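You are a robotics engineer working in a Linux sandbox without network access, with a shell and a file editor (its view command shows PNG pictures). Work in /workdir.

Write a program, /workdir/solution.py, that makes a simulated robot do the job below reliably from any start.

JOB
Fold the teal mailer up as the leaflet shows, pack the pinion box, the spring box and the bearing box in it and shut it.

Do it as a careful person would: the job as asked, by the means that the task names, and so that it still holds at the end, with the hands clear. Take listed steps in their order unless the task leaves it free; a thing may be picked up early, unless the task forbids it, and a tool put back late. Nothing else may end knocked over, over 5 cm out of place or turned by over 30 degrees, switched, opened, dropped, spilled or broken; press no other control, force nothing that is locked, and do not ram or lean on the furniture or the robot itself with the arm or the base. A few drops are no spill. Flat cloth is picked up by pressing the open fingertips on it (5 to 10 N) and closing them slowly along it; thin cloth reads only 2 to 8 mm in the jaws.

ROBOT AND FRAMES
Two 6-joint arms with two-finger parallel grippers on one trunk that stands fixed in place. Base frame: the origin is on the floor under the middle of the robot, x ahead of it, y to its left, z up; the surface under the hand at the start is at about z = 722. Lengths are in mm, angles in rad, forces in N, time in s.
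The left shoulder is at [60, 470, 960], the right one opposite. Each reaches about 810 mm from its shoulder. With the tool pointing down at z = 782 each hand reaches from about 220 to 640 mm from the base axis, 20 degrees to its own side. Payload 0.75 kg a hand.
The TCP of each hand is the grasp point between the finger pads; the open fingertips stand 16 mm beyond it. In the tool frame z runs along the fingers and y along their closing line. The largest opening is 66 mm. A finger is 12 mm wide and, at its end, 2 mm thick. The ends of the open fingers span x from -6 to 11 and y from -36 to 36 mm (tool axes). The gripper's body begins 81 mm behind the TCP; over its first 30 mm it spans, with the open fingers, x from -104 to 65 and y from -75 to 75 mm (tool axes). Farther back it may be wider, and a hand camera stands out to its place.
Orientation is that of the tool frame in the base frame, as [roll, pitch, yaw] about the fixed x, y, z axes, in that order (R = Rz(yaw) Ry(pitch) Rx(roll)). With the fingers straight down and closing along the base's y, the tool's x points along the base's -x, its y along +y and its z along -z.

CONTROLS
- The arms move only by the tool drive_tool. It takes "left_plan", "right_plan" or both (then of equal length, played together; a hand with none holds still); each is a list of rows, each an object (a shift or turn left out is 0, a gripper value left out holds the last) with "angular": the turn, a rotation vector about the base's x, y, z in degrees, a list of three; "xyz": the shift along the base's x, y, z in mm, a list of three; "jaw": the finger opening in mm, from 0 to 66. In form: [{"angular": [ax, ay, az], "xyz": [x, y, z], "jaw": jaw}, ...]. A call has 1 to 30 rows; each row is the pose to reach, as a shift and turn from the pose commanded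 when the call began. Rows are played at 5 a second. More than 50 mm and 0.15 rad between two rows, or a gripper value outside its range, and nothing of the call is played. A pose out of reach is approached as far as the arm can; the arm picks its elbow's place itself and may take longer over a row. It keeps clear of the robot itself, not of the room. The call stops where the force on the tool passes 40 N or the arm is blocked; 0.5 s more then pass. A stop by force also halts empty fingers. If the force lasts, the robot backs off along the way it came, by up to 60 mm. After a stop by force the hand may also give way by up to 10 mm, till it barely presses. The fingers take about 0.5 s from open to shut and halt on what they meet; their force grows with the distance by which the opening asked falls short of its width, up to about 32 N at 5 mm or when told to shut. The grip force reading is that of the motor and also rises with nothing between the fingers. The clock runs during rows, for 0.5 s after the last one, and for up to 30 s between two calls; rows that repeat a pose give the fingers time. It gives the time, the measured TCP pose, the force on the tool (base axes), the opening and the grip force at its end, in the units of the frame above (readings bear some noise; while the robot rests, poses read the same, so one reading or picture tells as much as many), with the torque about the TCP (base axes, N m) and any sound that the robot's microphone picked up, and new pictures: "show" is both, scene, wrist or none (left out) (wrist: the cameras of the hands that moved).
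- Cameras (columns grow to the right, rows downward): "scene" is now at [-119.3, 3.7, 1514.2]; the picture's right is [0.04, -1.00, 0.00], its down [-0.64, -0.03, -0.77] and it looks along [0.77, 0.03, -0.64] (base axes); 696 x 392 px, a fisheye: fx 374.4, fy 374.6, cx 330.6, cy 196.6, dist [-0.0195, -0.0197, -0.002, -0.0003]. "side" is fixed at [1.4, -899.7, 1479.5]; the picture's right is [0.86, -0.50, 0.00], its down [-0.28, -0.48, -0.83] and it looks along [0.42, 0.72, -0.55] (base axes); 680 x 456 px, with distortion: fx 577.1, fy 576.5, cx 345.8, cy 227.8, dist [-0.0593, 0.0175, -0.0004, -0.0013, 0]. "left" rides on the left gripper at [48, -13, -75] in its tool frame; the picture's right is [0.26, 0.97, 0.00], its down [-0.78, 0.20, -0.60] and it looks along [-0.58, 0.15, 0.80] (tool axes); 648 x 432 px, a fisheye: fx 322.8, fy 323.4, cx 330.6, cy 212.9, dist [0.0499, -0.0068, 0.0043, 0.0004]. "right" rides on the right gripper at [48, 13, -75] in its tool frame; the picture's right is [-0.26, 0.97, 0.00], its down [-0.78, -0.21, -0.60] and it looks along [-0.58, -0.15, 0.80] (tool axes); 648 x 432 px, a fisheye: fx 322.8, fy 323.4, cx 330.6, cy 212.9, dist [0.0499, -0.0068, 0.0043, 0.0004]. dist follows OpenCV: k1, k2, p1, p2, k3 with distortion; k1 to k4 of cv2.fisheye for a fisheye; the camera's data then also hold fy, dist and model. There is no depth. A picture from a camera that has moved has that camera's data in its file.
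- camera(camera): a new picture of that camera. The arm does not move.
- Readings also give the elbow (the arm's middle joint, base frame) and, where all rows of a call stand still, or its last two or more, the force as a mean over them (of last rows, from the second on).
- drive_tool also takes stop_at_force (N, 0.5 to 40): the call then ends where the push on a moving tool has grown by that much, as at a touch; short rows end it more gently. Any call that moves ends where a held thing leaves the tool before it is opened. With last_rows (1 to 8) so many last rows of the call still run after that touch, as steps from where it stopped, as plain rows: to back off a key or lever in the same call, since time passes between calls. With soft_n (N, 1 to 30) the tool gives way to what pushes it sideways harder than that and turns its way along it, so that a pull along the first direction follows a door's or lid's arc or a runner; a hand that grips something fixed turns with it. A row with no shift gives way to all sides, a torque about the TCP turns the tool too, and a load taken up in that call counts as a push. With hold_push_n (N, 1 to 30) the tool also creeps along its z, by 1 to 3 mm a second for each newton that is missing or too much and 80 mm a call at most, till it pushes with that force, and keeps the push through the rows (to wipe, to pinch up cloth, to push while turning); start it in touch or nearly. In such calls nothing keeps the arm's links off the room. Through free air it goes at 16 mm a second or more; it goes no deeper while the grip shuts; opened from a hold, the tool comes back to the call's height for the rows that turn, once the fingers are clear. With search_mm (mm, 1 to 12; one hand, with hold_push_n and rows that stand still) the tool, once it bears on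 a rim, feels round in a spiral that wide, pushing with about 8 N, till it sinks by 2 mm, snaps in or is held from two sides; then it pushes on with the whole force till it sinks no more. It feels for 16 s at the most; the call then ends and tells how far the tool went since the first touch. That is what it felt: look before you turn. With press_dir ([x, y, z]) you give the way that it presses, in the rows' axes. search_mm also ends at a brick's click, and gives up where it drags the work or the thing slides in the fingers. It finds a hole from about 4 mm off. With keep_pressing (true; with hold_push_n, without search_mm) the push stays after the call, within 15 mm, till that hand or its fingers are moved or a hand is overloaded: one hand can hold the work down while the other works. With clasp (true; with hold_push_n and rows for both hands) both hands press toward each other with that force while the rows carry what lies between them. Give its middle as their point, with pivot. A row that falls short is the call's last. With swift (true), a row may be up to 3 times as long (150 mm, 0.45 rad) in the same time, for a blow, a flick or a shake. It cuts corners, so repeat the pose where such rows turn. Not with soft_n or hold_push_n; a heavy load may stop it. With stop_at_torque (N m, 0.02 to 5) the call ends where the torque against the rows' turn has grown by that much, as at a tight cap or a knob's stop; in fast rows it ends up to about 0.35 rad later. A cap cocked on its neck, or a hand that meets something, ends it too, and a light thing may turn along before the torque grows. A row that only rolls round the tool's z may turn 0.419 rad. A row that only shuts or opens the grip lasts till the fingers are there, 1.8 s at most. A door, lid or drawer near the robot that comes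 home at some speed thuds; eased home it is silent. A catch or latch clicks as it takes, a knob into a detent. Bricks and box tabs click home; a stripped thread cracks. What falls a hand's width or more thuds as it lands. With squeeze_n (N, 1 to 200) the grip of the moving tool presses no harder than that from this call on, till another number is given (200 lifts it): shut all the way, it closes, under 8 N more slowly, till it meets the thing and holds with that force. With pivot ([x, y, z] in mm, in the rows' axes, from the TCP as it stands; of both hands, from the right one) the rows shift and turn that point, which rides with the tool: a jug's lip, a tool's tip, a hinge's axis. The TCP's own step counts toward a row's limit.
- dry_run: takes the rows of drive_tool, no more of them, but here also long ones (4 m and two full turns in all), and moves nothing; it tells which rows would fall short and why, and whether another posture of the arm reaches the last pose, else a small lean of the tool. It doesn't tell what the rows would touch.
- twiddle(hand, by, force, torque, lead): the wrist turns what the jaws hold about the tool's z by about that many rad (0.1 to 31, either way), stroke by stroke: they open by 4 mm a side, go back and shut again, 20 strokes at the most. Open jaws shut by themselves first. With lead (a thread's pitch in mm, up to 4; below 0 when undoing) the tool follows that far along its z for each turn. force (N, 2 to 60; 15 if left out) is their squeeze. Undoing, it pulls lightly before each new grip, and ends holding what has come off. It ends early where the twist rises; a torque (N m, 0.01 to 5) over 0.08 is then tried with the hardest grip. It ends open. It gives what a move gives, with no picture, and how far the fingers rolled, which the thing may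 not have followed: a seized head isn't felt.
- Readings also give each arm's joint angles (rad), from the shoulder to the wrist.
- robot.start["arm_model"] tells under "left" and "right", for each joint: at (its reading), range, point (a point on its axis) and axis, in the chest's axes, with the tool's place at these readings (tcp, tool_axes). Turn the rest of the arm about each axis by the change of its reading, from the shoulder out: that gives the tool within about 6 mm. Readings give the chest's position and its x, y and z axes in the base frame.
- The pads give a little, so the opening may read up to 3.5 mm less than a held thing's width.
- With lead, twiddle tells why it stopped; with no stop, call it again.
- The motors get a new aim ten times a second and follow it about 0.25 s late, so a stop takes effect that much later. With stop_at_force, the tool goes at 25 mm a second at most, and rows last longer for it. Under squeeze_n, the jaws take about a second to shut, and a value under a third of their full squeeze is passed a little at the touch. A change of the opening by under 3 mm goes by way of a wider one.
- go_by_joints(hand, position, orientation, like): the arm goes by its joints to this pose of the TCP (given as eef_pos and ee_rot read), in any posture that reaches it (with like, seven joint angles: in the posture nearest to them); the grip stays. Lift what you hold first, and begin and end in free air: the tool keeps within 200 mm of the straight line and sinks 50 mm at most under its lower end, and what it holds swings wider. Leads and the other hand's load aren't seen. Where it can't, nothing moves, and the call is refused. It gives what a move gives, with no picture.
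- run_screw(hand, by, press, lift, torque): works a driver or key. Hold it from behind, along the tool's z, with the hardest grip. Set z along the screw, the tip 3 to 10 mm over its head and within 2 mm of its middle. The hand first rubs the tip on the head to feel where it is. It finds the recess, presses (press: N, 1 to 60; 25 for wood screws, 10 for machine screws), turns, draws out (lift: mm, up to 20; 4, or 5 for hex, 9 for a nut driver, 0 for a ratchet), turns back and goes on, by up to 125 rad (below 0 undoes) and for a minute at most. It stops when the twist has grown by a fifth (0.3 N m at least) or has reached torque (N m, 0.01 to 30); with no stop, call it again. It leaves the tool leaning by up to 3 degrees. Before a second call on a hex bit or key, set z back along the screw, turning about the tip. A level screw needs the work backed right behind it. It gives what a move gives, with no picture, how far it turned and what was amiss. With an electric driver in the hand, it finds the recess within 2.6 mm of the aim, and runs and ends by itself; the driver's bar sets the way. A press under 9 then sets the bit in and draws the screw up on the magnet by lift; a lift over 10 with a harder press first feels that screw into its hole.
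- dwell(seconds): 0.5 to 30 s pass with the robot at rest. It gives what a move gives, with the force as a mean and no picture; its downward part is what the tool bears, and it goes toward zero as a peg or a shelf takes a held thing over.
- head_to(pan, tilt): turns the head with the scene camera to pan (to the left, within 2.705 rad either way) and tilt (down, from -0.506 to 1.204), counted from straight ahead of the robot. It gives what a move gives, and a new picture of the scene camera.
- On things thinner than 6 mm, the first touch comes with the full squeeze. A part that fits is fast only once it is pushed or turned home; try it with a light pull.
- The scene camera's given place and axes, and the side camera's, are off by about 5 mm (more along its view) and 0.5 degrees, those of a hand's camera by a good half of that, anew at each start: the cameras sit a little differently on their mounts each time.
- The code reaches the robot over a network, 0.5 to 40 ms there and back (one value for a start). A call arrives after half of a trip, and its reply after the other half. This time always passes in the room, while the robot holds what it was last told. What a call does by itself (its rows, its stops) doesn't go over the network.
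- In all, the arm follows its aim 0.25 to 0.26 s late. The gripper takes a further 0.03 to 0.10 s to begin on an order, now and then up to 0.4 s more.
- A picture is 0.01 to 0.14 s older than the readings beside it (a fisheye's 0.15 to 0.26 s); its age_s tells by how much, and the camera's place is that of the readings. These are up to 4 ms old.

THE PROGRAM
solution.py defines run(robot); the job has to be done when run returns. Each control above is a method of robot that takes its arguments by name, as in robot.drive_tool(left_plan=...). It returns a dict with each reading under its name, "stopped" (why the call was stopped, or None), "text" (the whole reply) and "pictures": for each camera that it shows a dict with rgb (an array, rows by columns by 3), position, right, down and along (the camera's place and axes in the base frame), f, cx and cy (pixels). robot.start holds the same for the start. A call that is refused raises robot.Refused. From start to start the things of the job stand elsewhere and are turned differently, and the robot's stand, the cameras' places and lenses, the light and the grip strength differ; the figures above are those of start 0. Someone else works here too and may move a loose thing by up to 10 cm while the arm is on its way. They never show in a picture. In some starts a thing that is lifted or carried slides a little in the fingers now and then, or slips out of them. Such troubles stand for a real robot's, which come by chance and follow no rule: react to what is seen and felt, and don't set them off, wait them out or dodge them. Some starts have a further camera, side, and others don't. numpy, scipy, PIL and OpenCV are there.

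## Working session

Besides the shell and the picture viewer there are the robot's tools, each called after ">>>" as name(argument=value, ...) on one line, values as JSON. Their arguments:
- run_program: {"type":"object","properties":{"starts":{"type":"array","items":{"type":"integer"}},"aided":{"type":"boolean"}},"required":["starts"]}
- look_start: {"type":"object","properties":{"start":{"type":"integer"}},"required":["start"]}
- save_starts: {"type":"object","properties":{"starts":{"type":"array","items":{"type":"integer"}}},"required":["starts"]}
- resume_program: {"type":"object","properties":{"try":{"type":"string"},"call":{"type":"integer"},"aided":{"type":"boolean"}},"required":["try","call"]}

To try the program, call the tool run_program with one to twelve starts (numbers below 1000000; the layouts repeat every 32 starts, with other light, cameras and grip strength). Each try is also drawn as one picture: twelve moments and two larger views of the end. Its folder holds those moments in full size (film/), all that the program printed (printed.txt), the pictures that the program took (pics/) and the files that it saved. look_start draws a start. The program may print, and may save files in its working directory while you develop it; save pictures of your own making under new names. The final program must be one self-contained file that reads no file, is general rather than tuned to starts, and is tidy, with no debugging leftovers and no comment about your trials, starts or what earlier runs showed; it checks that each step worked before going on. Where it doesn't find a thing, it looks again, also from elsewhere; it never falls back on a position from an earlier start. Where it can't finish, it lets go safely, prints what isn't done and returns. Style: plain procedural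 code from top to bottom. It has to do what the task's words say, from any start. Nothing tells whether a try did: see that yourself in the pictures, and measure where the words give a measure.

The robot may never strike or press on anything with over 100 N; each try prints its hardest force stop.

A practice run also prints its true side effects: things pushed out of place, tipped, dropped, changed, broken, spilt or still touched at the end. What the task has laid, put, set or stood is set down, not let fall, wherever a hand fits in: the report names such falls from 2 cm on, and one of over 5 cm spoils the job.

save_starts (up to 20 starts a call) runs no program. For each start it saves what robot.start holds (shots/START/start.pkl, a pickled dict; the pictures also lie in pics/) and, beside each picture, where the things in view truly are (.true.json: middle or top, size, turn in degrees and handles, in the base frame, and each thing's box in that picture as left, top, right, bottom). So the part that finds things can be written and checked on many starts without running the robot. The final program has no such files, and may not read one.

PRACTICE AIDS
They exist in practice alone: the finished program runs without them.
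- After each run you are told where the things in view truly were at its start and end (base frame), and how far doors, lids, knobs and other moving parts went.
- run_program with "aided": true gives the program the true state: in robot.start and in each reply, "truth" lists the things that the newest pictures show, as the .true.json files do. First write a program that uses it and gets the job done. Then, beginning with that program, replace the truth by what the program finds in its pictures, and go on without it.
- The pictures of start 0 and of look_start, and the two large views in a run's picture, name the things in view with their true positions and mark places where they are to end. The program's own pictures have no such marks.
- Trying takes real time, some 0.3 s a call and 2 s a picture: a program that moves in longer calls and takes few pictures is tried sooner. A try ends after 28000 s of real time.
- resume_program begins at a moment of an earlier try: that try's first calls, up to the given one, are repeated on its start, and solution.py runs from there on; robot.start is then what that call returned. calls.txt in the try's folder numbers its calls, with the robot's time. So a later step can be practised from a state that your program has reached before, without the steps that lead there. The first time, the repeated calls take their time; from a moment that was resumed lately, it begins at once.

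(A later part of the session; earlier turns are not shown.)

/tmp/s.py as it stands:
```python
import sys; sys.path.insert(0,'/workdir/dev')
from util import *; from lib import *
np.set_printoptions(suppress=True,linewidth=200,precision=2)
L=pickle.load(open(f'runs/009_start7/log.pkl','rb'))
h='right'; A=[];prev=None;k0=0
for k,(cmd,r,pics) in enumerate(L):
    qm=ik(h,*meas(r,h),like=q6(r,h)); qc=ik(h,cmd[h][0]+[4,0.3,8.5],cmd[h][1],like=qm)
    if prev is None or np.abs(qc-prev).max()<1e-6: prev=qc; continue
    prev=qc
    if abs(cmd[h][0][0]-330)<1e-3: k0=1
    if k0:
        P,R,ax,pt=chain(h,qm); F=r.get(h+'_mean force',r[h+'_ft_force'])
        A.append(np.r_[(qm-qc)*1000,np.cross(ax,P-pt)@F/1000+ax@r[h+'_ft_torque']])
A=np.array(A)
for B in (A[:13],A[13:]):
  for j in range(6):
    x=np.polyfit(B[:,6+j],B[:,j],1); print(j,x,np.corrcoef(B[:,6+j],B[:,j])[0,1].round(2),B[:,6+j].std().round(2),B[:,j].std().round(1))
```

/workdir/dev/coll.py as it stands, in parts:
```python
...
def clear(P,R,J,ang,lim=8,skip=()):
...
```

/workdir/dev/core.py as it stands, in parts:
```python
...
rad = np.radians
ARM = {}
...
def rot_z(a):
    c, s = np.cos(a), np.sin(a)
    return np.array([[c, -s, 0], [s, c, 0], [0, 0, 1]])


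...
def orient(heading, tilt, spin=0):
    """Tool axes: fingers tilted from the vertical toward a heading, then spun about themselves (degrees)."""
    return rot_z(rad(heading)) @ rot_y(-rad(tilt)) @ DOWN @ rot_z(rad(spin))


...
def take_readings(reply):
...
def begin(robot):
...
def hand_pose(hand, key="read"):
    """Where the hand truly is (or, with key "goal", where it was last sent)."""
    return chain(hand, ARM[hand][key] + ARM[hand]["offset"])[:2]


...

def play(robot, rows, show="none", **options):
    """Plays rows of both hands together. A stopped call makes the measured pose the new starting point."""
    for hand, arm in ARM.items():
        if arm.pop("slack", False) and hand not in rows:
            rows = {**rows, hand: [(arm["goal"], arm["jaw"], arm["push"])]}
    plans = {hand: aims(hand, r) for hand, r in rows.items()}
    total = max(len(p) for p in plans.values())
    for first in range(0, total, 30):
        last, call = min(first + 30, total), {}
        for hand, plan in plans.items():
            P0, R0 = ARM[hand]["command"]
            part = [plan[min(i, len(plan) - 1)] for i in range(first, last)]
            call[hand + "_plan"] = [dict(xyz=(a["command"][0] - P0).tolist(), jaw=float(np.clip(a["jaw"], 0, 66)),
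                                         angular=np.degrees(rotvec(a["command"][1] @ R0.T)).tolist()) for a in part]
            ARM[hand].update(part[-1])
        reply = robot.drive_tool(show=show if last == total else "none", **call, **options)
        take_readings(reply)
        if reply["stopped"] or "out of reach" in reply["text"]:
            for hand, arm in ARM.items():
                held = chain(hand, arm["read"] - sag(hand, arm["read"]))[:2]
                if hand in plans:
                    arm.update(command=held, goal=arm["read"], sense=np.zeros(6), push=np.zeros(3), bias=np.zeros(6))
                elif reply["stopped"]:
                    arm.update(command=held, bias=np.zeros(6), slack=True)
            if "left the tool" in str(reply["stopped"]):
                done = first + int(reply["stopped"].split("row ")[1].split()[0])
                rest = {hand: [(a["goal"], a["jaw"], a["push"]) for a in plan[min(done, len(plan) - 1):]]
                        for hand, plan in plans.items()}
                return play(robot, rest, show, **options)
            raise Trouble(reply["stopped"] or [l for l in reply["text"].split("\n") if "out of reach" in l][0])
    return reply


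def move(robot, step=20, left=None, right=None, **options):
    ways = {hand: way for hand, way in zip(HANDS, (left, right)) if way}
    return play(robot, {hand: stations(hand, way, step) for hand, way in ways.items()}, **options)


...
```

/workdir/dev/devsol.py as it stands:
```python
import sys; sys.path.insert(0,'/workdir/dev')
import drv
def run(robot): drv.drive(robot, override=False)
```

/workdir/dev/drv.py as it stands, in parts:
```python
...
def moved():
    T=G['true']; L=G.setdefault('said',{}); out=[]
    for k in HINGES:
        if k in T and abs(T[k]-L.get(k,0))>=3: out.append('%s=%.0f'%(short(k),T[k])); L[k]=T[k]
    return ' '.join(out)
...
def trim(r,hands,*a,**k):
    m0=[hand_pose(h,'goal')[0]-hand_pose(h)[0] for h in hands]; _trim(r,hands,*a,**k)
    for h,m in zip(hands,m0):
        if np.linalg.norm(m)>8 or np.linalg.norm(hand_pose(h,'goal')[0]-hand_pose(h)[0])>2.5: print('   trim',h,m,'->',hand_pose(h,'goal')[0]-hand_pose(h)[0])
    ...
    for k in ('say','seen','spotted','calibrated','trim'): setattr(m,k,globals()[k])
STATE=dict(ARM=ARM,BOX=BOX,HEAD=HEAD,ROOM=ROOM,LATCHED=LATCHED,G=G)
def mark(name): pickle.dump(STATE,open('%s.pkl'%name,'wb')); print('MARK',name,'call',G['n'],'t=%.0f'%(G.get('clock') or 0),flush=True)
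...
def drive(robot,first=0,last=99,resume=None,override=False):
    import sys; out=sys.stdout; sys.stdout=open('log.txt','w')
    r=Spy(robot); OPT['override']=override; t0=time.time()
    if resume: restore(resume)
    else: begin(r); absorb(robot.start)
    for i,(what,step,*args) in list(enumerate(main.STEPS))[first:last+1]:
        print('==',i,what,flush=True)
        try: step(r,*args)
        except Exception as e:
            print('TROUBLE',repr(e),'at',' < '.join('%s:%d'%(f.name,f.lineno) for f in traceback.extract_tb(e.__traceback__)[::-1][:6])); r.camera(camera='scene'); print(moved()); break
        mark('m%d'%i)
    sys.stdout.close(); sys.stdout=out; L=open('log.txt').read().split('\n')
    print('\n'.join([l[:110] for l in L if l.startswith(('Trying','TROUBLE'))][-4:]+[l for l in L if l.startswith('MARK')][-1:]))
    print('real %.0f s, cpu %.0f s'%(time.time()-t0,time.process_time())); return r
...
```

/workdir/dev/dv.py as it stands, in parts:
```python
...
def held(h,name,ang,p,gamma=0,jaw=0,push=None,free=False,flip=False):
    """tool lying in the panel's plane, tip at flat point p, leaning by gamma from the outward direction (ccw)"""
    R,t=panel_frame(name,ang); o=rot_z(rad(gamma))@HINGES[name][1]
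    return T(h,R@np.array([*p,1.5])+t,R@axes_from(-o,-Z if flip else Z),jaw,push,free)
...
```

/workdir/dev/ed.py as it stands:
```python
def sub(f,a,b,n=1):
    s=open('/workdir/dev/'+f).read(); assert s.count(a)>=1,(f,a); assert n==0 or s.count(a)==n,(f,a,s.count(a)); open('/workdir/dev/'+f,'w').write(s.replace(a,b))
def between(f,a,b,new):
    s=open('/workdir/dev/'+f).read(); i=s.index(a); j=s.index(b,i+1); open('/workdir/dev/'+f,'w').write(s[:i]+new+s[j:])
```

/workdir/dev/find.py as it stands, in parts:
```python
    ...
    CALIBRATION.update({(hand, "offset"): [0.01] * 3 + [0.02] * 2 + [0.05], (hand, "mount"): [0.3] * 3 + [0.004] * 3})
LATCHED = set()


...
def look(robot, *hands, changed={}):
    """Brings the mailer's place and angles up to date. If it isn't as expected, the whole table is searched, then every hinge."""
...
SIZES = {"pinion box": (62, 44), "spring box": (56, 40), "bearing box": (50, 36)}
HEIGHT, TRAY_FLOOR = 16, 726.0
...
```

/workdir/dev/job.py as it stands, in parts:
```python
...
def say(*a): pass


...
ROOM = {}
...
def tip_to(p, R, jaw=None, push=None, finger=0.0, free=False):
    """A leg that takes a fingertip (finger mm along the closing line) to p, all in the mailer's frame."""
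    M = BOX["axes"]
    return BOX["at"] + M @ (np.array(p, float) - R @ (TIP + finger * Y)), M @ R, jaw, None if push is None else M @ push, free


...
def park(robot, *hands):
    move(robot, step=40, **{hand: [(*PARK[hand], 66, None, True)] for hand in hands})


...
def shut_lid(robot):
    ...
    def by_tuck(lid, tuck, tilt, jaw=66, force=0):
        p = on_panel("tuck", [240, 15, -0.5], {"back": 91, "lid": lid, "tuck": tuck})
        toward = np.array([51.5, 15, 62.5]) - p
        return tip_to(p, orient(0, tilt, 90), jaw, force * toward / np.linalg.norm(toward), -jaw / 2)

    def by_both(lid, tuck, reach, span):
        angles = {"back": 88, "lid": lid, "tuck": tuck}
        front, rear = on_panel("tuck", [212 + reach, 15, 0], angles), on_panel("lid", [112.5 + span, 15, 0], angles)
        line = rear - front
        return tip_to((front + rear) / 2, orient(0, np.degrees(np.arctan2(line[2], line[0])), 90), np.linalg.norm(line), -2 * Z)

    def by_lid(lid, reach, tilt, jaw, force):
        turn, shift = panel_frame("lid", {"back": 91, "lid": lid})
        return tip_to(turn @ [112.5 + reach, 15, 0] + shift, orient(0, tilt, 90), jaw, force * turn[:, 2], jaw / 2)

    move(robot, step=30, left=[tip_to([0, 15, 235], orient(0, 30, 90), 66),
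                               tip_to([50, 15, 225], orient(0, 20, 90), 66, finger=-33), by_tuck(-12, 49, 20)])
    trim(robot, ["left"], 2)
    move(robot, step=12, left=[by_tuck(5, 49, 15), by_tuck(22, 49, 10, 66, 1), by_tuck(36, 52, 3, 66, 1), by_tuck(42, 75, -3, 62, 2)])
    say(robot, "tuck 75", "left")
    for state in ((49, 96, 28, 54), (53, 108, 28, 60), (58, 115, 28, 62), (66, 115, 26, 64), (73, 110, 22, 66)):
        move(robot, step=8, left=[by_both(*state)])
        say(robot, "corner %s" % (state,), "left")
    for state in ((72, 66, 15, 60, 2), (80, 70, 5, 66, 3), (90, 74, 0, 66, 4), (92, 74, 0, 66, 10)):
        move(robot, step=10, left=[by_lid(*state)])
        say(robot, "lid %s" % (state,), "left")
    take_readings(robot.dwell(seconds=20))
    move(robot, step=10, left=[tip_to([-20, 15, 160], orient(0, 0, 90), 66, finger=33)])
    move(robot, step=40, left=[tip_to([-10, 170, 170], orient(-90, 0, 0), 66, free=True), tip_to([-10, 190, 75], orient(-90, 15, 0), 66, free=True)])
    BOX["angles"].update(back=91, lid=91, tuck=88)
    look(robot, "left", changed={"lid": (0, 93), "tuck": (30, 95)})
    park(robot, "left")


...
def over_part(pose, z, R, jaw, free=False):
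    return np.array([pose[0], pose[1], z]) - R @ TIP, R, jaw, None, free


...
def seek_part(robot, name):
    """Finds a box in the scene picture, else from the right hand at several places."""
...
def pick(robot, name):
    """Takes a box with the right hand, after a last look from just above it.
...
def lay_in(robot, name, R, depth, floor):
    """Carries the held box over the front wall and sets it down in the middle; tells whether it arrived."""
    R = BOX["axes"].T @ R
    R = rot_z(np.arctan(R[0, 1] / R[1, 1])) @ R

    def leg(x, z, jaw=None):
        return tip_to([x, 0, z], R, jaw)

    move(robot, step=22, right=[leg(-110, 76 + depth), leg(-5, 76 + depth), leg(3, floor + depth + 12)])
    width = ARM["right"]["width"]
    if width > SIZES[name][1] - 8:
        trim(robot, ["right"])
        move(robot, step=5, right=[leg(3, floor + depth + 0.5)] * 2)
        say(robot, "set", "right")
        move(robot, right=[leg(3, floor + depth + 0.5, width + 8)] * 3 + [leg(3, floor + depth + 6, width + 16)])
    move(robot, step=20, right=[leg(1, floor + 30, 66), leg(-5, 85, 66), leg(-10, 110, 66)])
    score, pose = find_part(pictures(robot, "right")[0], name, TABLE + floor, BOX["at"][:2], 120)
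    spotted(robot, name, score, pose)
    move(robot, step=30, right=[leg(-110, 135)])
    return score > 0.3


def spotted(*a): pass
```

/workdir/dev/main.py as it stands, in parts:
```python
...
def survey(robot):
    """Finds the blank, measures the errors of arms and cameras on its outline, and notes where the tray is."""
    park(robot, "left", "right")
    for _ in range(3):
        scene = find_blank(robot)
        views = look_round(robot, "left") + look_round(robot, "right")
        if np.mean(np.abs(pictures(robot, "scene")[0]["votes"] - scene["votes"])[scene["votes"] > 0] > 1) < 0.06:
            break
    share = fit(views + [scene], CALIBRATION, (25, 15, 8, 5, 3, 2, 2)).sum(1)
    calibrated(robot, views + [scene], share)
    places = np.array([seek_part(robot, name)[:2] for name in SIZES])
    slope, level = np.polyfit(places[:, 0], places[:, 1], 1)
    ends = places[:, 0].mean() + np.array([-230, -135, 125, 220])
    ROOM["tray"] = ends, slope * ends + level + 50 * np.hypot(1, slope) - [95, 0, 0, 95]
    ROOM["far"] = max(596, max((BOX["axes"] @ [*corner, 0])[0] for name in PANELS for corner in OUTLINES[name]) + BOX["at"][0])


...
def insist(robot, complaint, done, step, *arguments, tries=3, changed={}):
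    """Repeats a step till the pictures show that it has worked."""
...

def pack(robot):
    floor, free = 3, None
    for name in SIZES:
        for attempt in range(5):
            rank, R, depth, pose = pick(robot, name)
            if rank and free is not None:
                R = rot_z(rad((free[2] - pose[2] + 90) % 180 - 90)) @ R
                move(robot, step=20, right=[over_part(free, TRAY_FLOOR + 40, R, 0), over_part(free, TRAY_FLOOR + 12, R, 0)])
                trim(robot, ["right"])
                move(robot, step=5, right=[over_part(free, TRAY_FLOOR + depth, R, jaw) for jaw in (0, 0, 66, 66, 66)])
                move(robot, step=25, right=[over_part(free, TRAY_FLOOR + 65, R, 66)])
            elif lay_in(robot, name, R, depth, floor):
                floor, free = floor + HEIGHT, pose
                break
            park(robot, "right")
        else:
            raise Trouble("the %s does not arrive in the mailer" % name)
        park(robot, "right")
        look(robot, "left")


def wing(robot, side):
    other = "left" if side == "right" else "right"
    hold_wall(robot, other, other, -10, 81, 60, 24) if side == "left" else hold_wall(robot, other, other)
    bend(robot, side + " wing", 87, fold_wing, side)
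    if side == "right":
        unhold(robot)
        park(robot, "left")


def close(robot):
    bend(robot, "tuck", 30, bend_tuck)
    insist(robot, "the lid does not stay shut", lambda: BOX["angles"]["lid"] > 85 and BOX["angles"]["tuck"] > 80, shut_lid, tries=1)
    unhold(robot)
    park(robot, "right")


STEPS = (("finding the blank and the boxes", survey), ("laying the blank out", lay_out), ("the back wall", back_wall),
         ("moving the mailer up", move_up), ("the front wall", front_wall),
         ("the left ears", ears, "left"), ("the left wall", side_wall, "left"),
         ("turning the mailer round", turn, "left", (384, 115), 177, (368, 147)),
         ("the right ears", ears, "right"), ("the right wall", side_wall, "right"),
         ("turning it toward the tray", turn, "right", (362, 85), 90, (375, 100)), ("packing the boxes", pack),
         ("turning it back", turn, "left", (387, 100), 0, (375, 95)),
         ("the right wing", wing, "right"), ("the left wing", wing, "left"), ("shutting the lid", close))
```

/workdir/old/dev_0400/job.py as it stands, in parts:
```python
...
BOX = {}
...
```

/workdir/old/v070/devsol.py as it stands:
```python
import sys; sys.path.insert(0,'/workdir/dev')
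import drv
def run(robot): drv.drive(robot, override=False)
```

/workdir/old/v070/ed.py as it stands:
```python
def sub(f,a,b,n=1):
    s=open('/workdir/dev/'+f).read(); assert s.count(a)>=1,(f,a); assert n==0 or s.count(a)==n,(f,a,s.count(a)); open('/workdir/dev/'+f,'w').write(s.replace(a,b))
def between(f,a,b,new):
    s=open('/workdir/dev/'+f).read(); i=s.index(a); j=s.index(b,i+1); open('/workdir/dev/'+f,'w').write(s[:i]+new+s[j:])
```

```bash
cd /workdir; python3 - <<'E'
import sys; sys.path.insert(0,'dev')
from ed import *
# core: keep the state only once the call was accepted
sub('core.py','''        last, call = min(first + 30, total), {}
        for hand, plan in plans.items():''','''        last, call, ends = min(first + 30, total), {}, {}
        for hand, plan in plans.items():''')
sub('core.py','''            ARM[hand].update(part[-1])
        reply = robot.drive_tool(show=show if last == total else "none", **call, **options)
        take_readings(reply)
''','''            ends[hand] = part[-1]
        reply = robot.drive_tool(**call, **options)
        for hand, end in ends.items():
            ARM[hand].update(end)
        take_readings(reply)
''')
sub('core.py','def play(robot, rows, show="none", **options):','def play(robot, rows, **options):')
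sub('core.py','return play(robot, rest, show, **options)','return play(robot, rest, **options)')
f='job.py'
between(f,'''    move(robot, step=30, left=[tip_to([0, 15, 235], orient(0, 30, 90), 66),''','''    take_readings(robot.dwell(seconds=20))''','''    clear = tip_to([-20, 15, 160], orient(0, 0, 90), 66, finger=33)
    if BOX["angles"]["lid"] < 65:
        move(robot, step=30, left=[tip_to([0, 15, 235], orient(0, 30, 90), 66, free=True),
                                   tip_to([50, 15, 225], orient(0, 20, 90), 66, finger=-33), by_tuck(-12, 49, 20)])
        trim(robot, ["left"], 2)
        move(robot, step=12, left=[by_tuck(5, 49, 15), by_tuck(22, 49, 10, 66, 1), by_tuck(36, 52, 3, 66, 1), by_tuck(42, 75, -3, 62, 2)])
        say(robot, "tuck 75", "left")
        for state in ((49, 96, 28, 54), (53, 108, 28, 60), (58, 115, 28, 62), (66, 115, 26, 64), (73, 110, 22, 66)):
            move(robot, step=8, left=[by_both(*state)])
            say(robot, "corner %s" % (state,), "left")
    else:
        move(robot, step=30, left=[(*clear[:4], True)])
    for state in ((72, 66, 15, 60, 2), (80, 70, 5, 66, 3), (90, 74, 0, 66, 4), (92, 74, 0, 66, 10)):
        move(robot, step=10, left=[by_lid(*state)])
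        say(robot, "lid %s" % (state,), "left")
''')
sub(f,'''    move(robot, step=10, left=[tip_to([-20, 15, 160], orient(0, 0, 90), 66, finger=33)])''','''    move(robot, step=10, left=[clear])''')
sub(f,'''    return score > 0.3

''','''    return score > 0.45


def set_on_tray(robot, pose, R, depth):
    P, now = hand_pose("right")
    move(robot, step=20, right=[(P + 30 * Z, now, 0, None, False), over_part(pose, TRAY_FLOOR + 75, R, 0), over_part(pose, TRAY_FLOOR + 14, R, 0)])
    trim(robot, ["right"])
    wide = ARM["right"]["width"] + 14
    move(robot, step=5, right=[over_part(pose, TRAY_FLOOR + depth, R, jaw) for jaw in (0, 0, wide, wide, wide)])
    move(robot, step=25, right=[over_part(pose, TRAY_FLOOR + 30, R, wide), over_part(pose, TRAY_FLOOR + 65, R, 66)])


def in_mailer(pose):
    return (np.abs((pose[:2] - BOX["at"][:2]) @ BOX["axes"][:2, :2]) < [50, 75]).all()

''')
f='main.py'
between(f,'def pack(robot):','def wing(','''def stow(robot, name):
    """Stacks a box in the mailer; one that can only be taken awkwardly is first fetched to a freed place on the tray."""
    rank, R, depth, pose = pick(robot, name)
    if rank and "free" in ROOM:
        set_on_tray(robot, ROOM["free"], rot_z(rad((ROOM["free"][2] - pose[2] + 90) % 180 - 90)) @ R, depth)
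        park(robot, "right")
        return
    try:
        arrived = lay_in(robot, name, R, depth, 3 + HEIGHT * len(PACKED))
    except Trouble:
        set_on_tray(robot, pose, R, depth)
        raise
    park(robot, "right")
    if arrived or in_mailer(seek_part(robot, name)):
        PACKED.add(name)
    if not rank:
        ROOM.setdefault("free", pose)
    look(robot, "left")


def pack(robot, name):
    insist(robot, "the %s does not arrive in the mailer" % name, lambda: name in PACKED, stow, name, tries=5)


''')
sub(f,'lambda: BOX["angles"]["lid"] > 85 and BOX["angles"]["tuck"] > 80, shut_lid, tries=1)','''lambda: BOX["angles"]["lid"] > 82 and BOX["angles"]["tuck"] > 75, shut_lid,
           tries=2, changed={"lid": (0, 93), "tuck": (30, 95)})''')
sub(f,'''(375, 100)), ("packing the boxes", pack),
''','''(375, 100)),
         *(("packing the " + name, pack, name) for name in SIZES),
''')
open('dev/main.py','a').write('''

def let_go(robot):
    for step in (back_off, unhold, back_off):
        try:
            step(robot)
        except (Trouble, robot.Refused) as trouble:
            print("While letting go:", trouble)


def carry_out(robot, what, step, *arguments):
    """Does a step; after trouble, lets go, looks anew and tries once more. Tells whether it is done."""
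    for again in (False, True):
        try:
            if again and step is not survey:
                look(robot, "left", "right")
            step(robot, *arguments)
            return True
        except (Trouble, robot.Refused) as trouble:
            print("Trouble with %s: %s" % (what, trouble))
            let_go(robot)
    return False


def run(robot):
    begin(robot)
    for index, entry in enumerate(STEPS):
        if not carry_out(robot, *entry):
            print("Not done:", "; ".join(what for what, *_ in STEPS[index:]))
            return
    print("The mailer is folded, packed and shut.")
''')
sub('find.py','LATCHED = set()\n','LATCHED, PACKED = set(), set()\n')
sub('drv.py','LATCHED=LATCHED,G=G)','LATCHED=LATCHED,PACKED=PACKED,G=G)')
between('drv.py','        try: step(r,*args)',"        mark('m%d'%i)",'''        try: ok=main.carry_out(r,what,step,*args)
        except Exception as e:
            print('TROUBLE',repr(e),'at',' < '.join('%s:%d'%(f.name,f.lineno) for f in traceback.extract_tb(e.__traceback__)[::-1][:6])); ok=False
        if not ok: print('TROUBLE gave up'); r.camera(camera='scene'); print(moved()); break
''')
sub('drv.py',"startswith(('Trying','TROUBLE'))","startswith(('Trying','TROUBLE','Trouble','While'))")
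E
grep -n "show=" dev/job.py dev/main.py dev/find.py; cat dev/sim.py
```

```text
"""offline walk through the whole job: reach, keep-out and clearance margins"""
import os, sys; sys.path.insert(0,'/workdir/dev')
import core, see, find, job, main, util, coll, pickle, traceback
from main import *
from scipy.spatial import cKDTree
LEAF=pickle.load(open('/workdir/dev/leaflet.pkl','rb')); LOG=[]; S={}
def cloud(J):
    return coll.hand_pts(np.zeros(3),np.eye(3),J)
CL={j:cloud(j) for j in (0,33,66)}
def body(h,q,j):
    P,R,ax,pt=chain(h,q); C=CL[int(round(j/33))*33]@R.T+P
    return C,P,R,pt
def fake_play(robot,rows,show='none',**o):
    op=next(f.name for f in traceback.extract_stack()[::-1] if f.filename.endswith(('job.py','main.py')) and f.name not in('arrive','carry','<lambda>'))
    HEARD.append('click'); carrying=any(f.name=='carry' for f in traceback.extract_stack())
    for h,rs in rows.items():
        oh='left' if h=='right' else 'right'; O=cKDTree(body(oh,ARM[oh]['goal'],ARM[oh]['jaw'])[0])
        for n,(q,j,p) in enumerate(rs):
            C,P,R,pt=body(h,q,j); x0,k,ya,yb=LEAF[S['s']]; z=C[:,2]-722; ya,yb=(ya+yb)/2-205,(ya+yb)/2+205
            m=dict(lim=100*np.minimum(q-LOW,HIGH-q).min(),reach=605-np.linalg.norm(pt[3]-SHOULDER[h]),q5=100*abs(q[4]),deck=np.maximum(C[:,0]-179,C[:,2]-850).min(),
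                   leaf=np.max([x0+k*(C[:,1]-100)+0.45*z-C[:,0],ya-C[:,1],C[:,1]-yb,z-260],0).min(),shirt=np.max([S['shirt']-C[:,1],z-50,C[:,0]-500],0).min(),hand=O.query(C[::3])[0].min(),dq=30-100*np.abs(q-ARM[h]['goal']).max())
            if 'tray' in ROOM and op not in('pick','pack'): m['tray']=np.maximum(C[:,1]-np.interp(C[:,0],*ROOM['tray']),z-20).min()
            if S.get('panels') and not carrying:
                res=coll.clear(BOX['axes'].T@(P-BOX['at']),BOX['axes'].T@R,j,BOX['angles'],10)
                for k,W in coll.posed(BOX['angles']).items():
                    W=W@BOX['axes'].T+BOX['at']; d=pt[2]-pt[3]; t=np.clip((W-pt[3])@d/(d@d),0,1); v=np.linalg.norm(W-pt[3]-t[:,None]*d,axis=1).min()-45
                    if v<3: res['arm',k]=v
                for (a,b),v in res.items():
                    if a[:3] not in ('tip','fin') or op in ('park','unhold','press_down'): m[a.strip('+-')+'/'+b]=min(v,m.get(a.strip('+-')+'/'+b,99))
            if S.get('show') and eval(S['show']): print(op,h[0],n,np.round(BOX['axes'].T@(P+R@TIP-BOX['at'])).astype(int),np.round(q,2),{k:round(v) for k,v in m.items() if v<LIM.get(k,3)})
            LOG.append((op,h,m)); ARM[h].update(goal=q,read=q,jaw=j,push=p,width=j+8 if op=='clamp_lift' else max(j,S.get('w',0)))
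class Rb:
    def __getattr__(s,k): return lambda **kw: None
AFTER={'clamp_lift':14,'back':89,'front':90,'ear':85,'outer':40,'wing':95,'tuck':49,'lid':90}
def fake_look(robot,*hands,changed={}):
    op=traceback.extract_stack()[-2].name
    HEARD.append('click')
    for i,k in enumerate(changed):
        if op=='clamp_lift': BOX['angles'][k]=20 if 'ear' in k else 12
        elif op in('roll_flap','fold_ear','fold_wing','shut_lid'): pass
        elif op=='lift_by_ear': BOX['angles'][k]=18 if i==0 else 10
        elif i==0 or op=='square_walls': BOX['angles'][k]=AFTER[k.split()[-1]]
    if op=='fold_ear' and 'left' in list(changed)[0]: BOX['angles']['back']=82
def fake_find(view,name,*a,**k):
    T=S['T'][name]; S['w']=SIZES[name][1]-1.5 if S['step']=='packing the boxes' else 0
    pose=np.array([*T['centre'][:2],T['yaw']],float)
    if S['w']:
        if S.get('n_'+name,0)>=2 and S.get('far_'+name): pose=np.array([*S['T']['spring box']['centre'][:2],T['yaw']],float)
        S['n_'+name]=S.get('n_'+name,0)+1; rank,_,w=reachable_grip(name,pose); S['w']=w-1.5
        if rank: S['far_'+name]=1
    return 0.5,pose
core.play=fake_play
for m in (core,find,job,main):
    m.trim=lambda *a,**k:None; m.look=fake_look; m.pictures=lambda r,*c:[{'name':n,'votes':np.ones(3)} for n in c]; m.find_part=fake_find; m.take_readings=lambda r:None
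    m.search_mailer=lambda *a:(set_frame(S['T']['teal mailer']['centre'],S['T']['teal mailer']['yaw']+90),1)[1]; m.fit=lambda *a:np.zeros((2,3)); m.find_fingers=lambda v:(S.setdefault('views',[]).append(len(v)),np.zeros(3))[1]
_te=job.take_ear
def take_ear(r): S['w']=55; _te(r); S['w']=0
job.take_ear=take_ear
SHIRT=dict(enumerate([392,412,420,368,368,416,464,416,416,368,364,416,364,460,368,364,416,368,368,364,468,368,368,420,468,468,364,368,368,468,468,368]))
LIM=dict(lim=8,reach=12,q5=15,deck=14,leaf=12,shirt=-16,hand=15,dq=-10,tray=5)
def walk(s,first=0,last=99,panels=False):
    S.clear(); S.update(s=s,T=util.truth(s),shirt=SHIRT[s],panels=panels,show=os.environ.get('SHOW')); BOX.clear(); BOX['angles']={k:0. for k in HINGES}; LATCHED.clear(); ROOM.clear(); set_frame((400,100),0)
    for h,sg in SIDES.items():
        q=solve(h,np.array([330.,125*sg,1000]),DOWN); ARM[h]=dict(offset=np.zeros(6),mount=np.zeros(6),goal=q,read=q,jaw=66.,push=np.zeros(3),width=66,force=np.zeros(3))
    out=[]
    for i,(what,step,*args) in list(enumerate(main.STEPS))[:last+1]:
        LOG.clear(); S['step']=what; S['w']=0; err=''
        try: step(Rb(),*args)
        except Trouble as e: err='FAIL %s %s'%(e,[f.name for f in traceback.extract_tb(e.__traceback__)][1:4])
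        W={}
        for op,h,m in LOG:
            for k,v in m.items():
                if v<LIM.get(k,3): W[op,h[0],k]=min(v,W.get((op,h[0],k),99))
        if i>=first and (W or err): out.append('  %d %s %s'%(i,' '.join('%s.%s.%s=%.0f'%(*k,v) for k,v in W.items()),err))
        if err: break
    print(s,S.get('views'),'\n'.join(out).strip())
if __name__=='__main__':
    a=sys.argv
    for s in eval(a[1]): walk(s,int(a[2]),int(a[3]),len(a)>4)
```

```bash
cd /workdir; python3 - <<'E'
import sys; sys.path.insert(0,'dev')
from ed import *
sub('main.py','''        ROOM.setdefault("free", pose)''','''        ROOM["free"] = pose''')
sub('sim.py',"S['step']=='packing the boxes'","S['step'].startswith('packing')")
sub('sim.py',"op not in('pick','pack')","op not in('pick','set_on_tray')")
sub('sim.py',"LATCHED.clear();","LATCHED.clear(); PACKED.clear();")
E
cat > dev/build.py <<'E'
"""joins the dev modules into one file, without the logging hooks"""
import re, sys
HEAD='''"""Folds the teal mailer, packs the three boxes in it and shuts it.

The arms and cameras are first calibrated on the flat blank. A hinged model of the mailer is then fitted to the
pictures after every fold, and a fold is repeated till it has held. One hand holds the mailer down while the other
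overfolds each panel, so that it springs back to the square.
"""
import cv2
import numpy as np
from scipy.spatial.transform import Rotation
'''
body=[]
for name in ('core','model','see','find','job','main'):
    s=open('/workdir/dev/%s.py'%name).read()
    s=re.sub(r'(?m)^(from \w+ import \*|import cv2|import numpy as np|from scipy.*)\n','',s)
    s=re.sub(r'(?m)^def (say|seen|spotted|calibrated)\(\*a\): pass\n','',s)
    s=re.sub(r'(?m)^ +(say|seen|spotted|calibrated)\(.*\)\n','',s)
    body.append(s.strip('\n'))
s=HEAD+'\n'+'\n\n\n'.join(body)+'\n'
s=s.replace('    share = fit(views + [scene], CALIBRATION, (25, 15, 8, 5, 3, 2, 2)).sum(1)','    fit(views + [scene], CALIBRATION, (25, 15, 8, 5, 3, 2, 2))')
s=re.sub(r'\n{4,}','\n\n\n',s)
compile(s,'solution.py','exec')
open(sys.argv[1] if len(sys.argv)>1 else '/workdir/solution.py','w').write(s); print(s.count('\n'),'lines')
E
python3 dev/build.py /tmp/sol.py; python3 -m pyflakes /tmp/sol.py 2>&1 | head; time python3 dev/sim.py "[2,13,20,24,29,14]" 0 99
```

```text
1419 lines
python3.13: No module named pyflakes
2 [7, 5] 2 press_down.r.tray=3 lift_by_ear.l.deck=12 
  14 turn_round.l.deck=14
13 [7, 5] 2 press_down.r.tray=3 lift_by_ear.l.deck=13 
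  11 lay_in.r.lim=6 
  14 turn_round.l.deck=14
20 [7, 5] 2 lift_by_ear.l.deck=13 
  14 turn_round.l.deck=14
24 [7, 5] 2 lift_by_ear.l.deck=12 
  6 raise_flap.l.shirt=-18 
  14 turn_round.l.deck=14
29 [7, 5] 2 lift_by_ear.l.deck=13 
  13 pick.r.lim=7 
  14 turn_round.l.deck=14
14 [7, 5] 2 lift_by_ear.l.deck=13 
  9 raise_flap.l.shirt=-23 
  14 turn_round.l.deck=14
real	0m41.131s
user	0m41.084s
sys	0m0.140s
```

```bash
cd /workdir; cp dev/devsol.py solution.py; mkdir -p old/v074; cp dev/*.py old/v074/
```

```text
(no output)
```

>>> run_program(starts=[20,1,5,12,15,16,17,18,19,22], aided=true)

```text
start 20: the program ran to its end; ended at 1067 s after 600 calls; force stops 0; side effects: none; picture: runs/074_start20/film.png
truly, at the start (base frame, mm): teal mailer middle [353.0, 222.0, 723.0], turned -118.0 degrees; pinion box middle [430.0, -85.0, 734.0], turned -77.0 degrees; teal mailer inside top [356.0, 220.0, 725.0], turned -118.0 degrees; spring box middle [507.0, -66.0, 734.0], turned -77.0 degrees; bearing box middle [583.0, -48.0, 734.0], turned -77.0 degrees; teal mailer right inner wall middle [268.0, 62.0, 723.0], turned to -0.0 degrees (shut 90.0, open 0.0); teal mailer right back ear middle [376.0, 94.0, 723.0], turned to 0.0 degrees (shut 90.0, open 0.0); order tray middle [507.0, -66.0, 728.0], turned -77.0 degrees; teal mailer right wall top middle [283.0, 91.0, 723.0], turned to -0.0 degrees (shut 90.0, open 0.0); teal mailer right lid wing middle [452.0, 63.0, 723.0], turned to 0.0 degrees (shut 90.0, open 0.0); teal mailer right outer wall middle [299.0, 121.0, 723.0], turned to -0.0 degrees (shut 90.0, open 0.0); green club t-shirt middle [417.0, -294.0, 748.0], its own corners (two of the hem, then the upper outer ends) [[523.0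, -345.0, 724.0], [429.0, -250.0, 724.0], [426.0, -281.0, 728.0], [461.0, -383.0, 723.0]], the middle of its top edge [351.0, -278.0, 726.0], 22% lying open; teal mailer front wall middle [281.0, 260.0, 723.0], turned to 0.0 degrees (shut 90.0, open 0.0); teal mailer left outer wall middle [406.0, 323.0, 723.0], turned to -0.0 degrees (shut 90.0, open 0.0); teal mailer left front ear middle [330.0, 350.0, 723.0], turned to -0.0 degrees (shut 90.0, open 0.0); teal mailer back wall middle [425.0, 183.0, 723.0], turned to -0.0 degrees (shut 90.0, open 0.0)
truly, at the end (base frame, mm): teal mailer middle [392.0, 93.0, 723.0], turned -90.0 degrees; pinion box middle [397.0, 89.0, 733.0], turned -180.0 degrees; bearing box middle [416.0, 90.0, 765.0], turned -180.0 degrees; teal mailer left wall top middle [392.0, 173.0, 784.0], turned to 92.8 degrees (shut 90.0, open 0.0); green club t-shirt middle [417.0, -294.0, 748.0], its own corners (two of the hem, then the upper outer ends) [[523.0, -345.0, 724.0], [429.0, -250.0, 724.0], [426.0, -281.0, 728.0], [461.0, -383.0, 723.0]], the middle of its top edge [351.0, -278.0, 726.0], 22% lying open; teal mailer left outer wall middle [392.0, 176.0, 754.0], turned to 89.6 degrees (shut 90.0, open 0.0); teal mailer left lid wing middle [393.0, 163.0, 760.0], turned to 94.3 degrees (shut 90.0, open 0.0); teal mailer left inner wall middle [392.0, 169.0, 755.0], turned to 86.5 degrees (shut 90.0, open 0.0); teal mailer lid middle [392.0, 93.0, 782.0], turned to 91.1 degrees (shut 90.0, open 0.0); teal mailer tuck flap middle [343.0, 93.0, 753.0], turned to 88.4 degrees (shut 90.0, open 0.0); teal mailer front wall middle [339.0, 93.0, 754.0], turned to 86.8 degrees (shut 90.0, open 0.0); teal mailer back wall middle [443.0, 93.0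, 754.0], turned to 91.3 degrees (shut 90.0, open 0.0); teal mailer right wall top middle [392.0, 13.0, 784.0], turned to 94.9 degrees (shut 90.0, open 0.0); teal mailer right lid wing middle [393.0, 22.0, 760.0], turned to 91.5 degrees (shut 90.0, open 0.0); teal mailer right inner wall middle [392.0, 17.0, 754.0], turned to 84.4 degrees (shut 90.0, open 0.0); teal mailer right outer wall middle [392.0, 9.0, 754.0], turned to 89.6 degrees (shut 90.0, open 0.0)
truly, parts that move: teal mailer right inner wall turns from 90 (shut) to 0 (open) degrees: -0 at the start, -0 to 112.1 on the way, 84.4 at the end; teal mailer right back ear turns from 90 (shut) to 0 (open) degrees: 0 at the start, -67.7 to 151.6 on the way, 89.5 at the end; teal mailer right wall top turns from 90 (shut) to 0 (open) degrees: -0 at the start, -0.2 to 98.7 on the way, 94.9 at the end; teal mailer right lid wing turns from 90 (shut) to 0 (open) degrees: 0 at the start, -24 to 160.3 on the way, 91.5 at the end; teal mailer right outer wall turns from 90 (shut) to 0 (open) degrees: -0 at the start, -0.2 to 90.4 on the way, 89.6 at the end; teal mailer front wall turns from 90 (shut) to 0 (open) degrees: 0 at the start, 0 to 158.5 on the way, 86.8 at the end; teal mailer left outer wall turns from 90 (shut) to 0 (open) degrees: -0 at the start, -0.2 to 90.5 on the way, 89.6 at the end; teal mailer left front ear turns from 90 (shut) to 0 (open) degrees: -0 at the start, -69.1 to 143.7 on the way, 89.4 at the end
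MARK m17 call 600 t=1067
real 2028 s, cpu 45 s

start 1: the program ran to its end; ended at 986 s after 547 calls; force stops 0; side effects: none; picture: runs/074_start1/film.png
truly, at the start (base frame, mm): teal mailer middle [402.0, 169.0, 723.0], turned -138.0 degrees; pinion box middle [334.0, -127.0, 734.0], turned -95.0 degrees; teal mailer inside top [404.0, 166.0, 725.0], turned -138.0 degrees; spring box middle [413.0, -134.0, 734.0], turned -95.0 degrees; bearing box middle [491.0, -140.0, 734.0], turned -95.0 degrees; order tray middle [413.0, -134.0, 728.0], turned -95.0 degrees; teal mailer right front ear middle [272.0, 160.0, 723.0], turned to -0.0 degrees (shut 90.0, open 0.0); teal mailer right outer wall middle [317.0, 93.0, 723.0], turned to -0.0 degrees (shut 90.0, open 0.0); teal mailer front wall middle [347.0, 230.0, 723.0], turned to 0.0 degrees (shut 90.0, open 0.0); teal mailer right wall top middle [292.0, 70.0, 723.0], turned to -0.0 degrees (shut 90.0, open 0.0); teal mailer right lid wing middle [441.0, -14.0, 723.0], turned to 0.0 degrees (shut 90.0, open 0.0); green club t-shirt middle [317.0, -344.0, 748.0], its own corners (two of the hem, then the upper outer ends) [[423.0, -395.0, 724.0], [329.0, -300.0, 724.0], [326.0, -331.0, 728.0], [361.0, -433.0, 723.0]], the middle of its top edge [251.0, -328.0, 726.0], 22% lying open; teal mailer right inner wall middle [268.0, 48.0, 723.0], turned to -0.0 degrees (shut 90.0, open 0.0); teal mailer right back ear middle [380.0, 41.0, 723.0], turned to 0.0 degrees (shut 90.0, open 0.0); teal mailer back wall middle [457.0, 108.0, 723.0], turned to -0.0 degrees (shut 90.0, open 0.0); teal mailer left front ear middle [424.0, 298.0, 723.0], turned to -0.0 degrees (shut 90.0, open 0.0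)
truly, at the end (base frame, mm): teal mailer middle [388.0, 98.0, 723.0], turned -89.0 degrees; pinion box middle [389.0, 97.0, 733.0], turned -179.0 degrees; spring box middle [393.0, 96.0, 749.0], turned -179.0 degrees; bearing box middle [392.0, 96.0, 765.0], turned -180.0 degrees; teal mailer left wall top middle [387.0, 178.0, 784.0], turned to 93.5 degrees (shut 90.0, open 0.0); green club t-shirt middle [317.0, -344.0, 748.0], its own corners (two of the hem, then the upper outer ends) [[423.0, -395.0, 724.0], [329.0, -300.0, 724.0], [326.0, -331.0, 728.0], [361.0, -433.0, 723.0]], the middle of its top edge [251.0, -328.0, 726.0], 22% lying open; teal mailer left outer wall middle [387.0, 181.0, 754.0], turned to 89.6 degrees (shut 90.0, open 0.0); teal mailer left lid wing middle [389.0, 168.0, 760.0], turned to 95.7 degrees (shut 90.0, open 0.0); teal mailer left inner wall middle [387.0, 174.0, 754.0], turned to 85.8 degrees (shut 90.0, open 0.0); teal mailer lid middle [389.0, 98.0, 782.0], turned to 91.3 degrees (shut 90.0, open 0.0); order tray middle [413.0, -134.0, 728.0], turned -95.0 degrees; teal mailer front wall middle [336.0, 97.0, 754.0], turned to 88.8 degrees (shut 90.0, open 0.0); teal mailer tuck flap middle [339.0, 97.0, 753.0], turned to 88.3 degrees (shut 90.0, open 0.0); teal mailer back wall middle [439.0, 99.0, 754.0], turned to 91.2 degrees (shut 90.0, open 0.0); orange club t-shirt middle [314.0, 512.0, 746.0], its own corners (two of the hem, then the upper outer ends) [[207.0, 565.0, 724.0], [301.0, 470.0, 724.0], [304.0, 500.0, 728.0], [269.0, 602.0, 723.0]], the middle of its top edge [379.0, 498.0, 726.0], 22% lying open; teal mailer right wall top middle [390.0, 18.0, 784.0], turned to 94.4 degrees (shut 90.0, open 0.0)
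truly, parts that move: teal mailer right front ear turns from 90 (shut) to 0 (open) degrees: -0 at the start, -74.9 to 152.6 on the way, 90.1 at the end; teal mailer right outer wall turns from 90 (shut) to 0 (open) degrees: -0 at the start, -0.3 to 90.4 on the way, 89.6 at the end; teal mailer front wall turns from 90 (shut) to 0 (open) degrees: 0 at the start, 0 to 160.3 on the way, 88.8 at the end; teal mailer right wall top turns from 90 (shut) to 0 (open) degrees: -0 at the start, -0 to 98.9 on the way, 94.4 at the end; teal mailer right lid wing turns from 90 (shut) to 0 (open) degrees: 0 at the start, -22.1 to 160.5 on the way, 95.7 at the end; teal mailer right inner wall turns from 90 (shut) to 0 (open) degrees: -0 at the start, -0 to 110.1 on the way, 85 at the end; teal mailer right back ear turns from 90 (shut) to 0 (open) degrees: 0 at the start, -62.2 to 149.5 on the way, 89.9 at the end; teal mailer back wall turns from 90 (shut) to 0 (open) degrees: -0 at the start, -0.5 to 156.3 on the way, 91.2 at the end
MARK m17 call 547 t=986
real 1796 s, cpu 43 s

start 5: the program ran to its end; ended at 986 s after 548 calls; force stops 0; side effects: none; picture: runs/074_start5/film.png
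truly, at the start (base frame, mm): teal mailer middle [353.0, 192.0, 723.0], turned -103.0 degrees; pinion box middle [360.0, -139.0, 734.0], turned -85.0 degrees; teal mailer inside top [357.0, 191.0, 725.0], turned -103.0 degrees; spring box middle [439.0, -132.0, 734.0], turned -85.0 degrees; bearing box middle [517.0, -125.0, 734.0], turned -85.0 degrees; teal mailer back wall middle [433.0, 174.0, 723.0], turned to -0.0 degrees (shut 90.0, open 0.0); teal mailer front wall middle [274.0, 211.0, 723.0], turned to 0.0 degrees (shut 90.0, open 0.0); teal mailer right outer wall middle [327.0, 81.0, 723.0], turned to -0.0 degrees (shut 90.0, open 0.0); teal mailer left outer wall middle [379.0, 303.0, 723.0], turned to -0.0 degrees (shut 90.0, open 0.0); teal mailer right back ear middle [408.0, 74.0, 723.0], turned to 0.0 degrees (shut 90.0, open 0.0); teal mailer left back ear middle [455.0, 274.0, 723.0], turned to 0.0 degrees (shut 90.0, open 0.0); teal mailer right front ear middle [251.0, 111.0, 723.0], turned to -0.0 degrees (shut 90.0, open 0.0); teal mailer left front ear middle [298.0, 310.0, 723.0], turned to -0.0 degrees (shut 90.0, open 0.0); teal mailer right wall top middle [319.0, 48.0, 723.0], turned to -0.0 degrees (shut 90.0, open 0.0); teal mailer left wall top middle [387.0, 336.0, 723.0], turned to -0.0 degrees (shut 90.0, open 0.0); teal mailer lid middle [511.0, 155.0, 723.0], turned to -0.0 degrees (shut 90.0, open 0.0)
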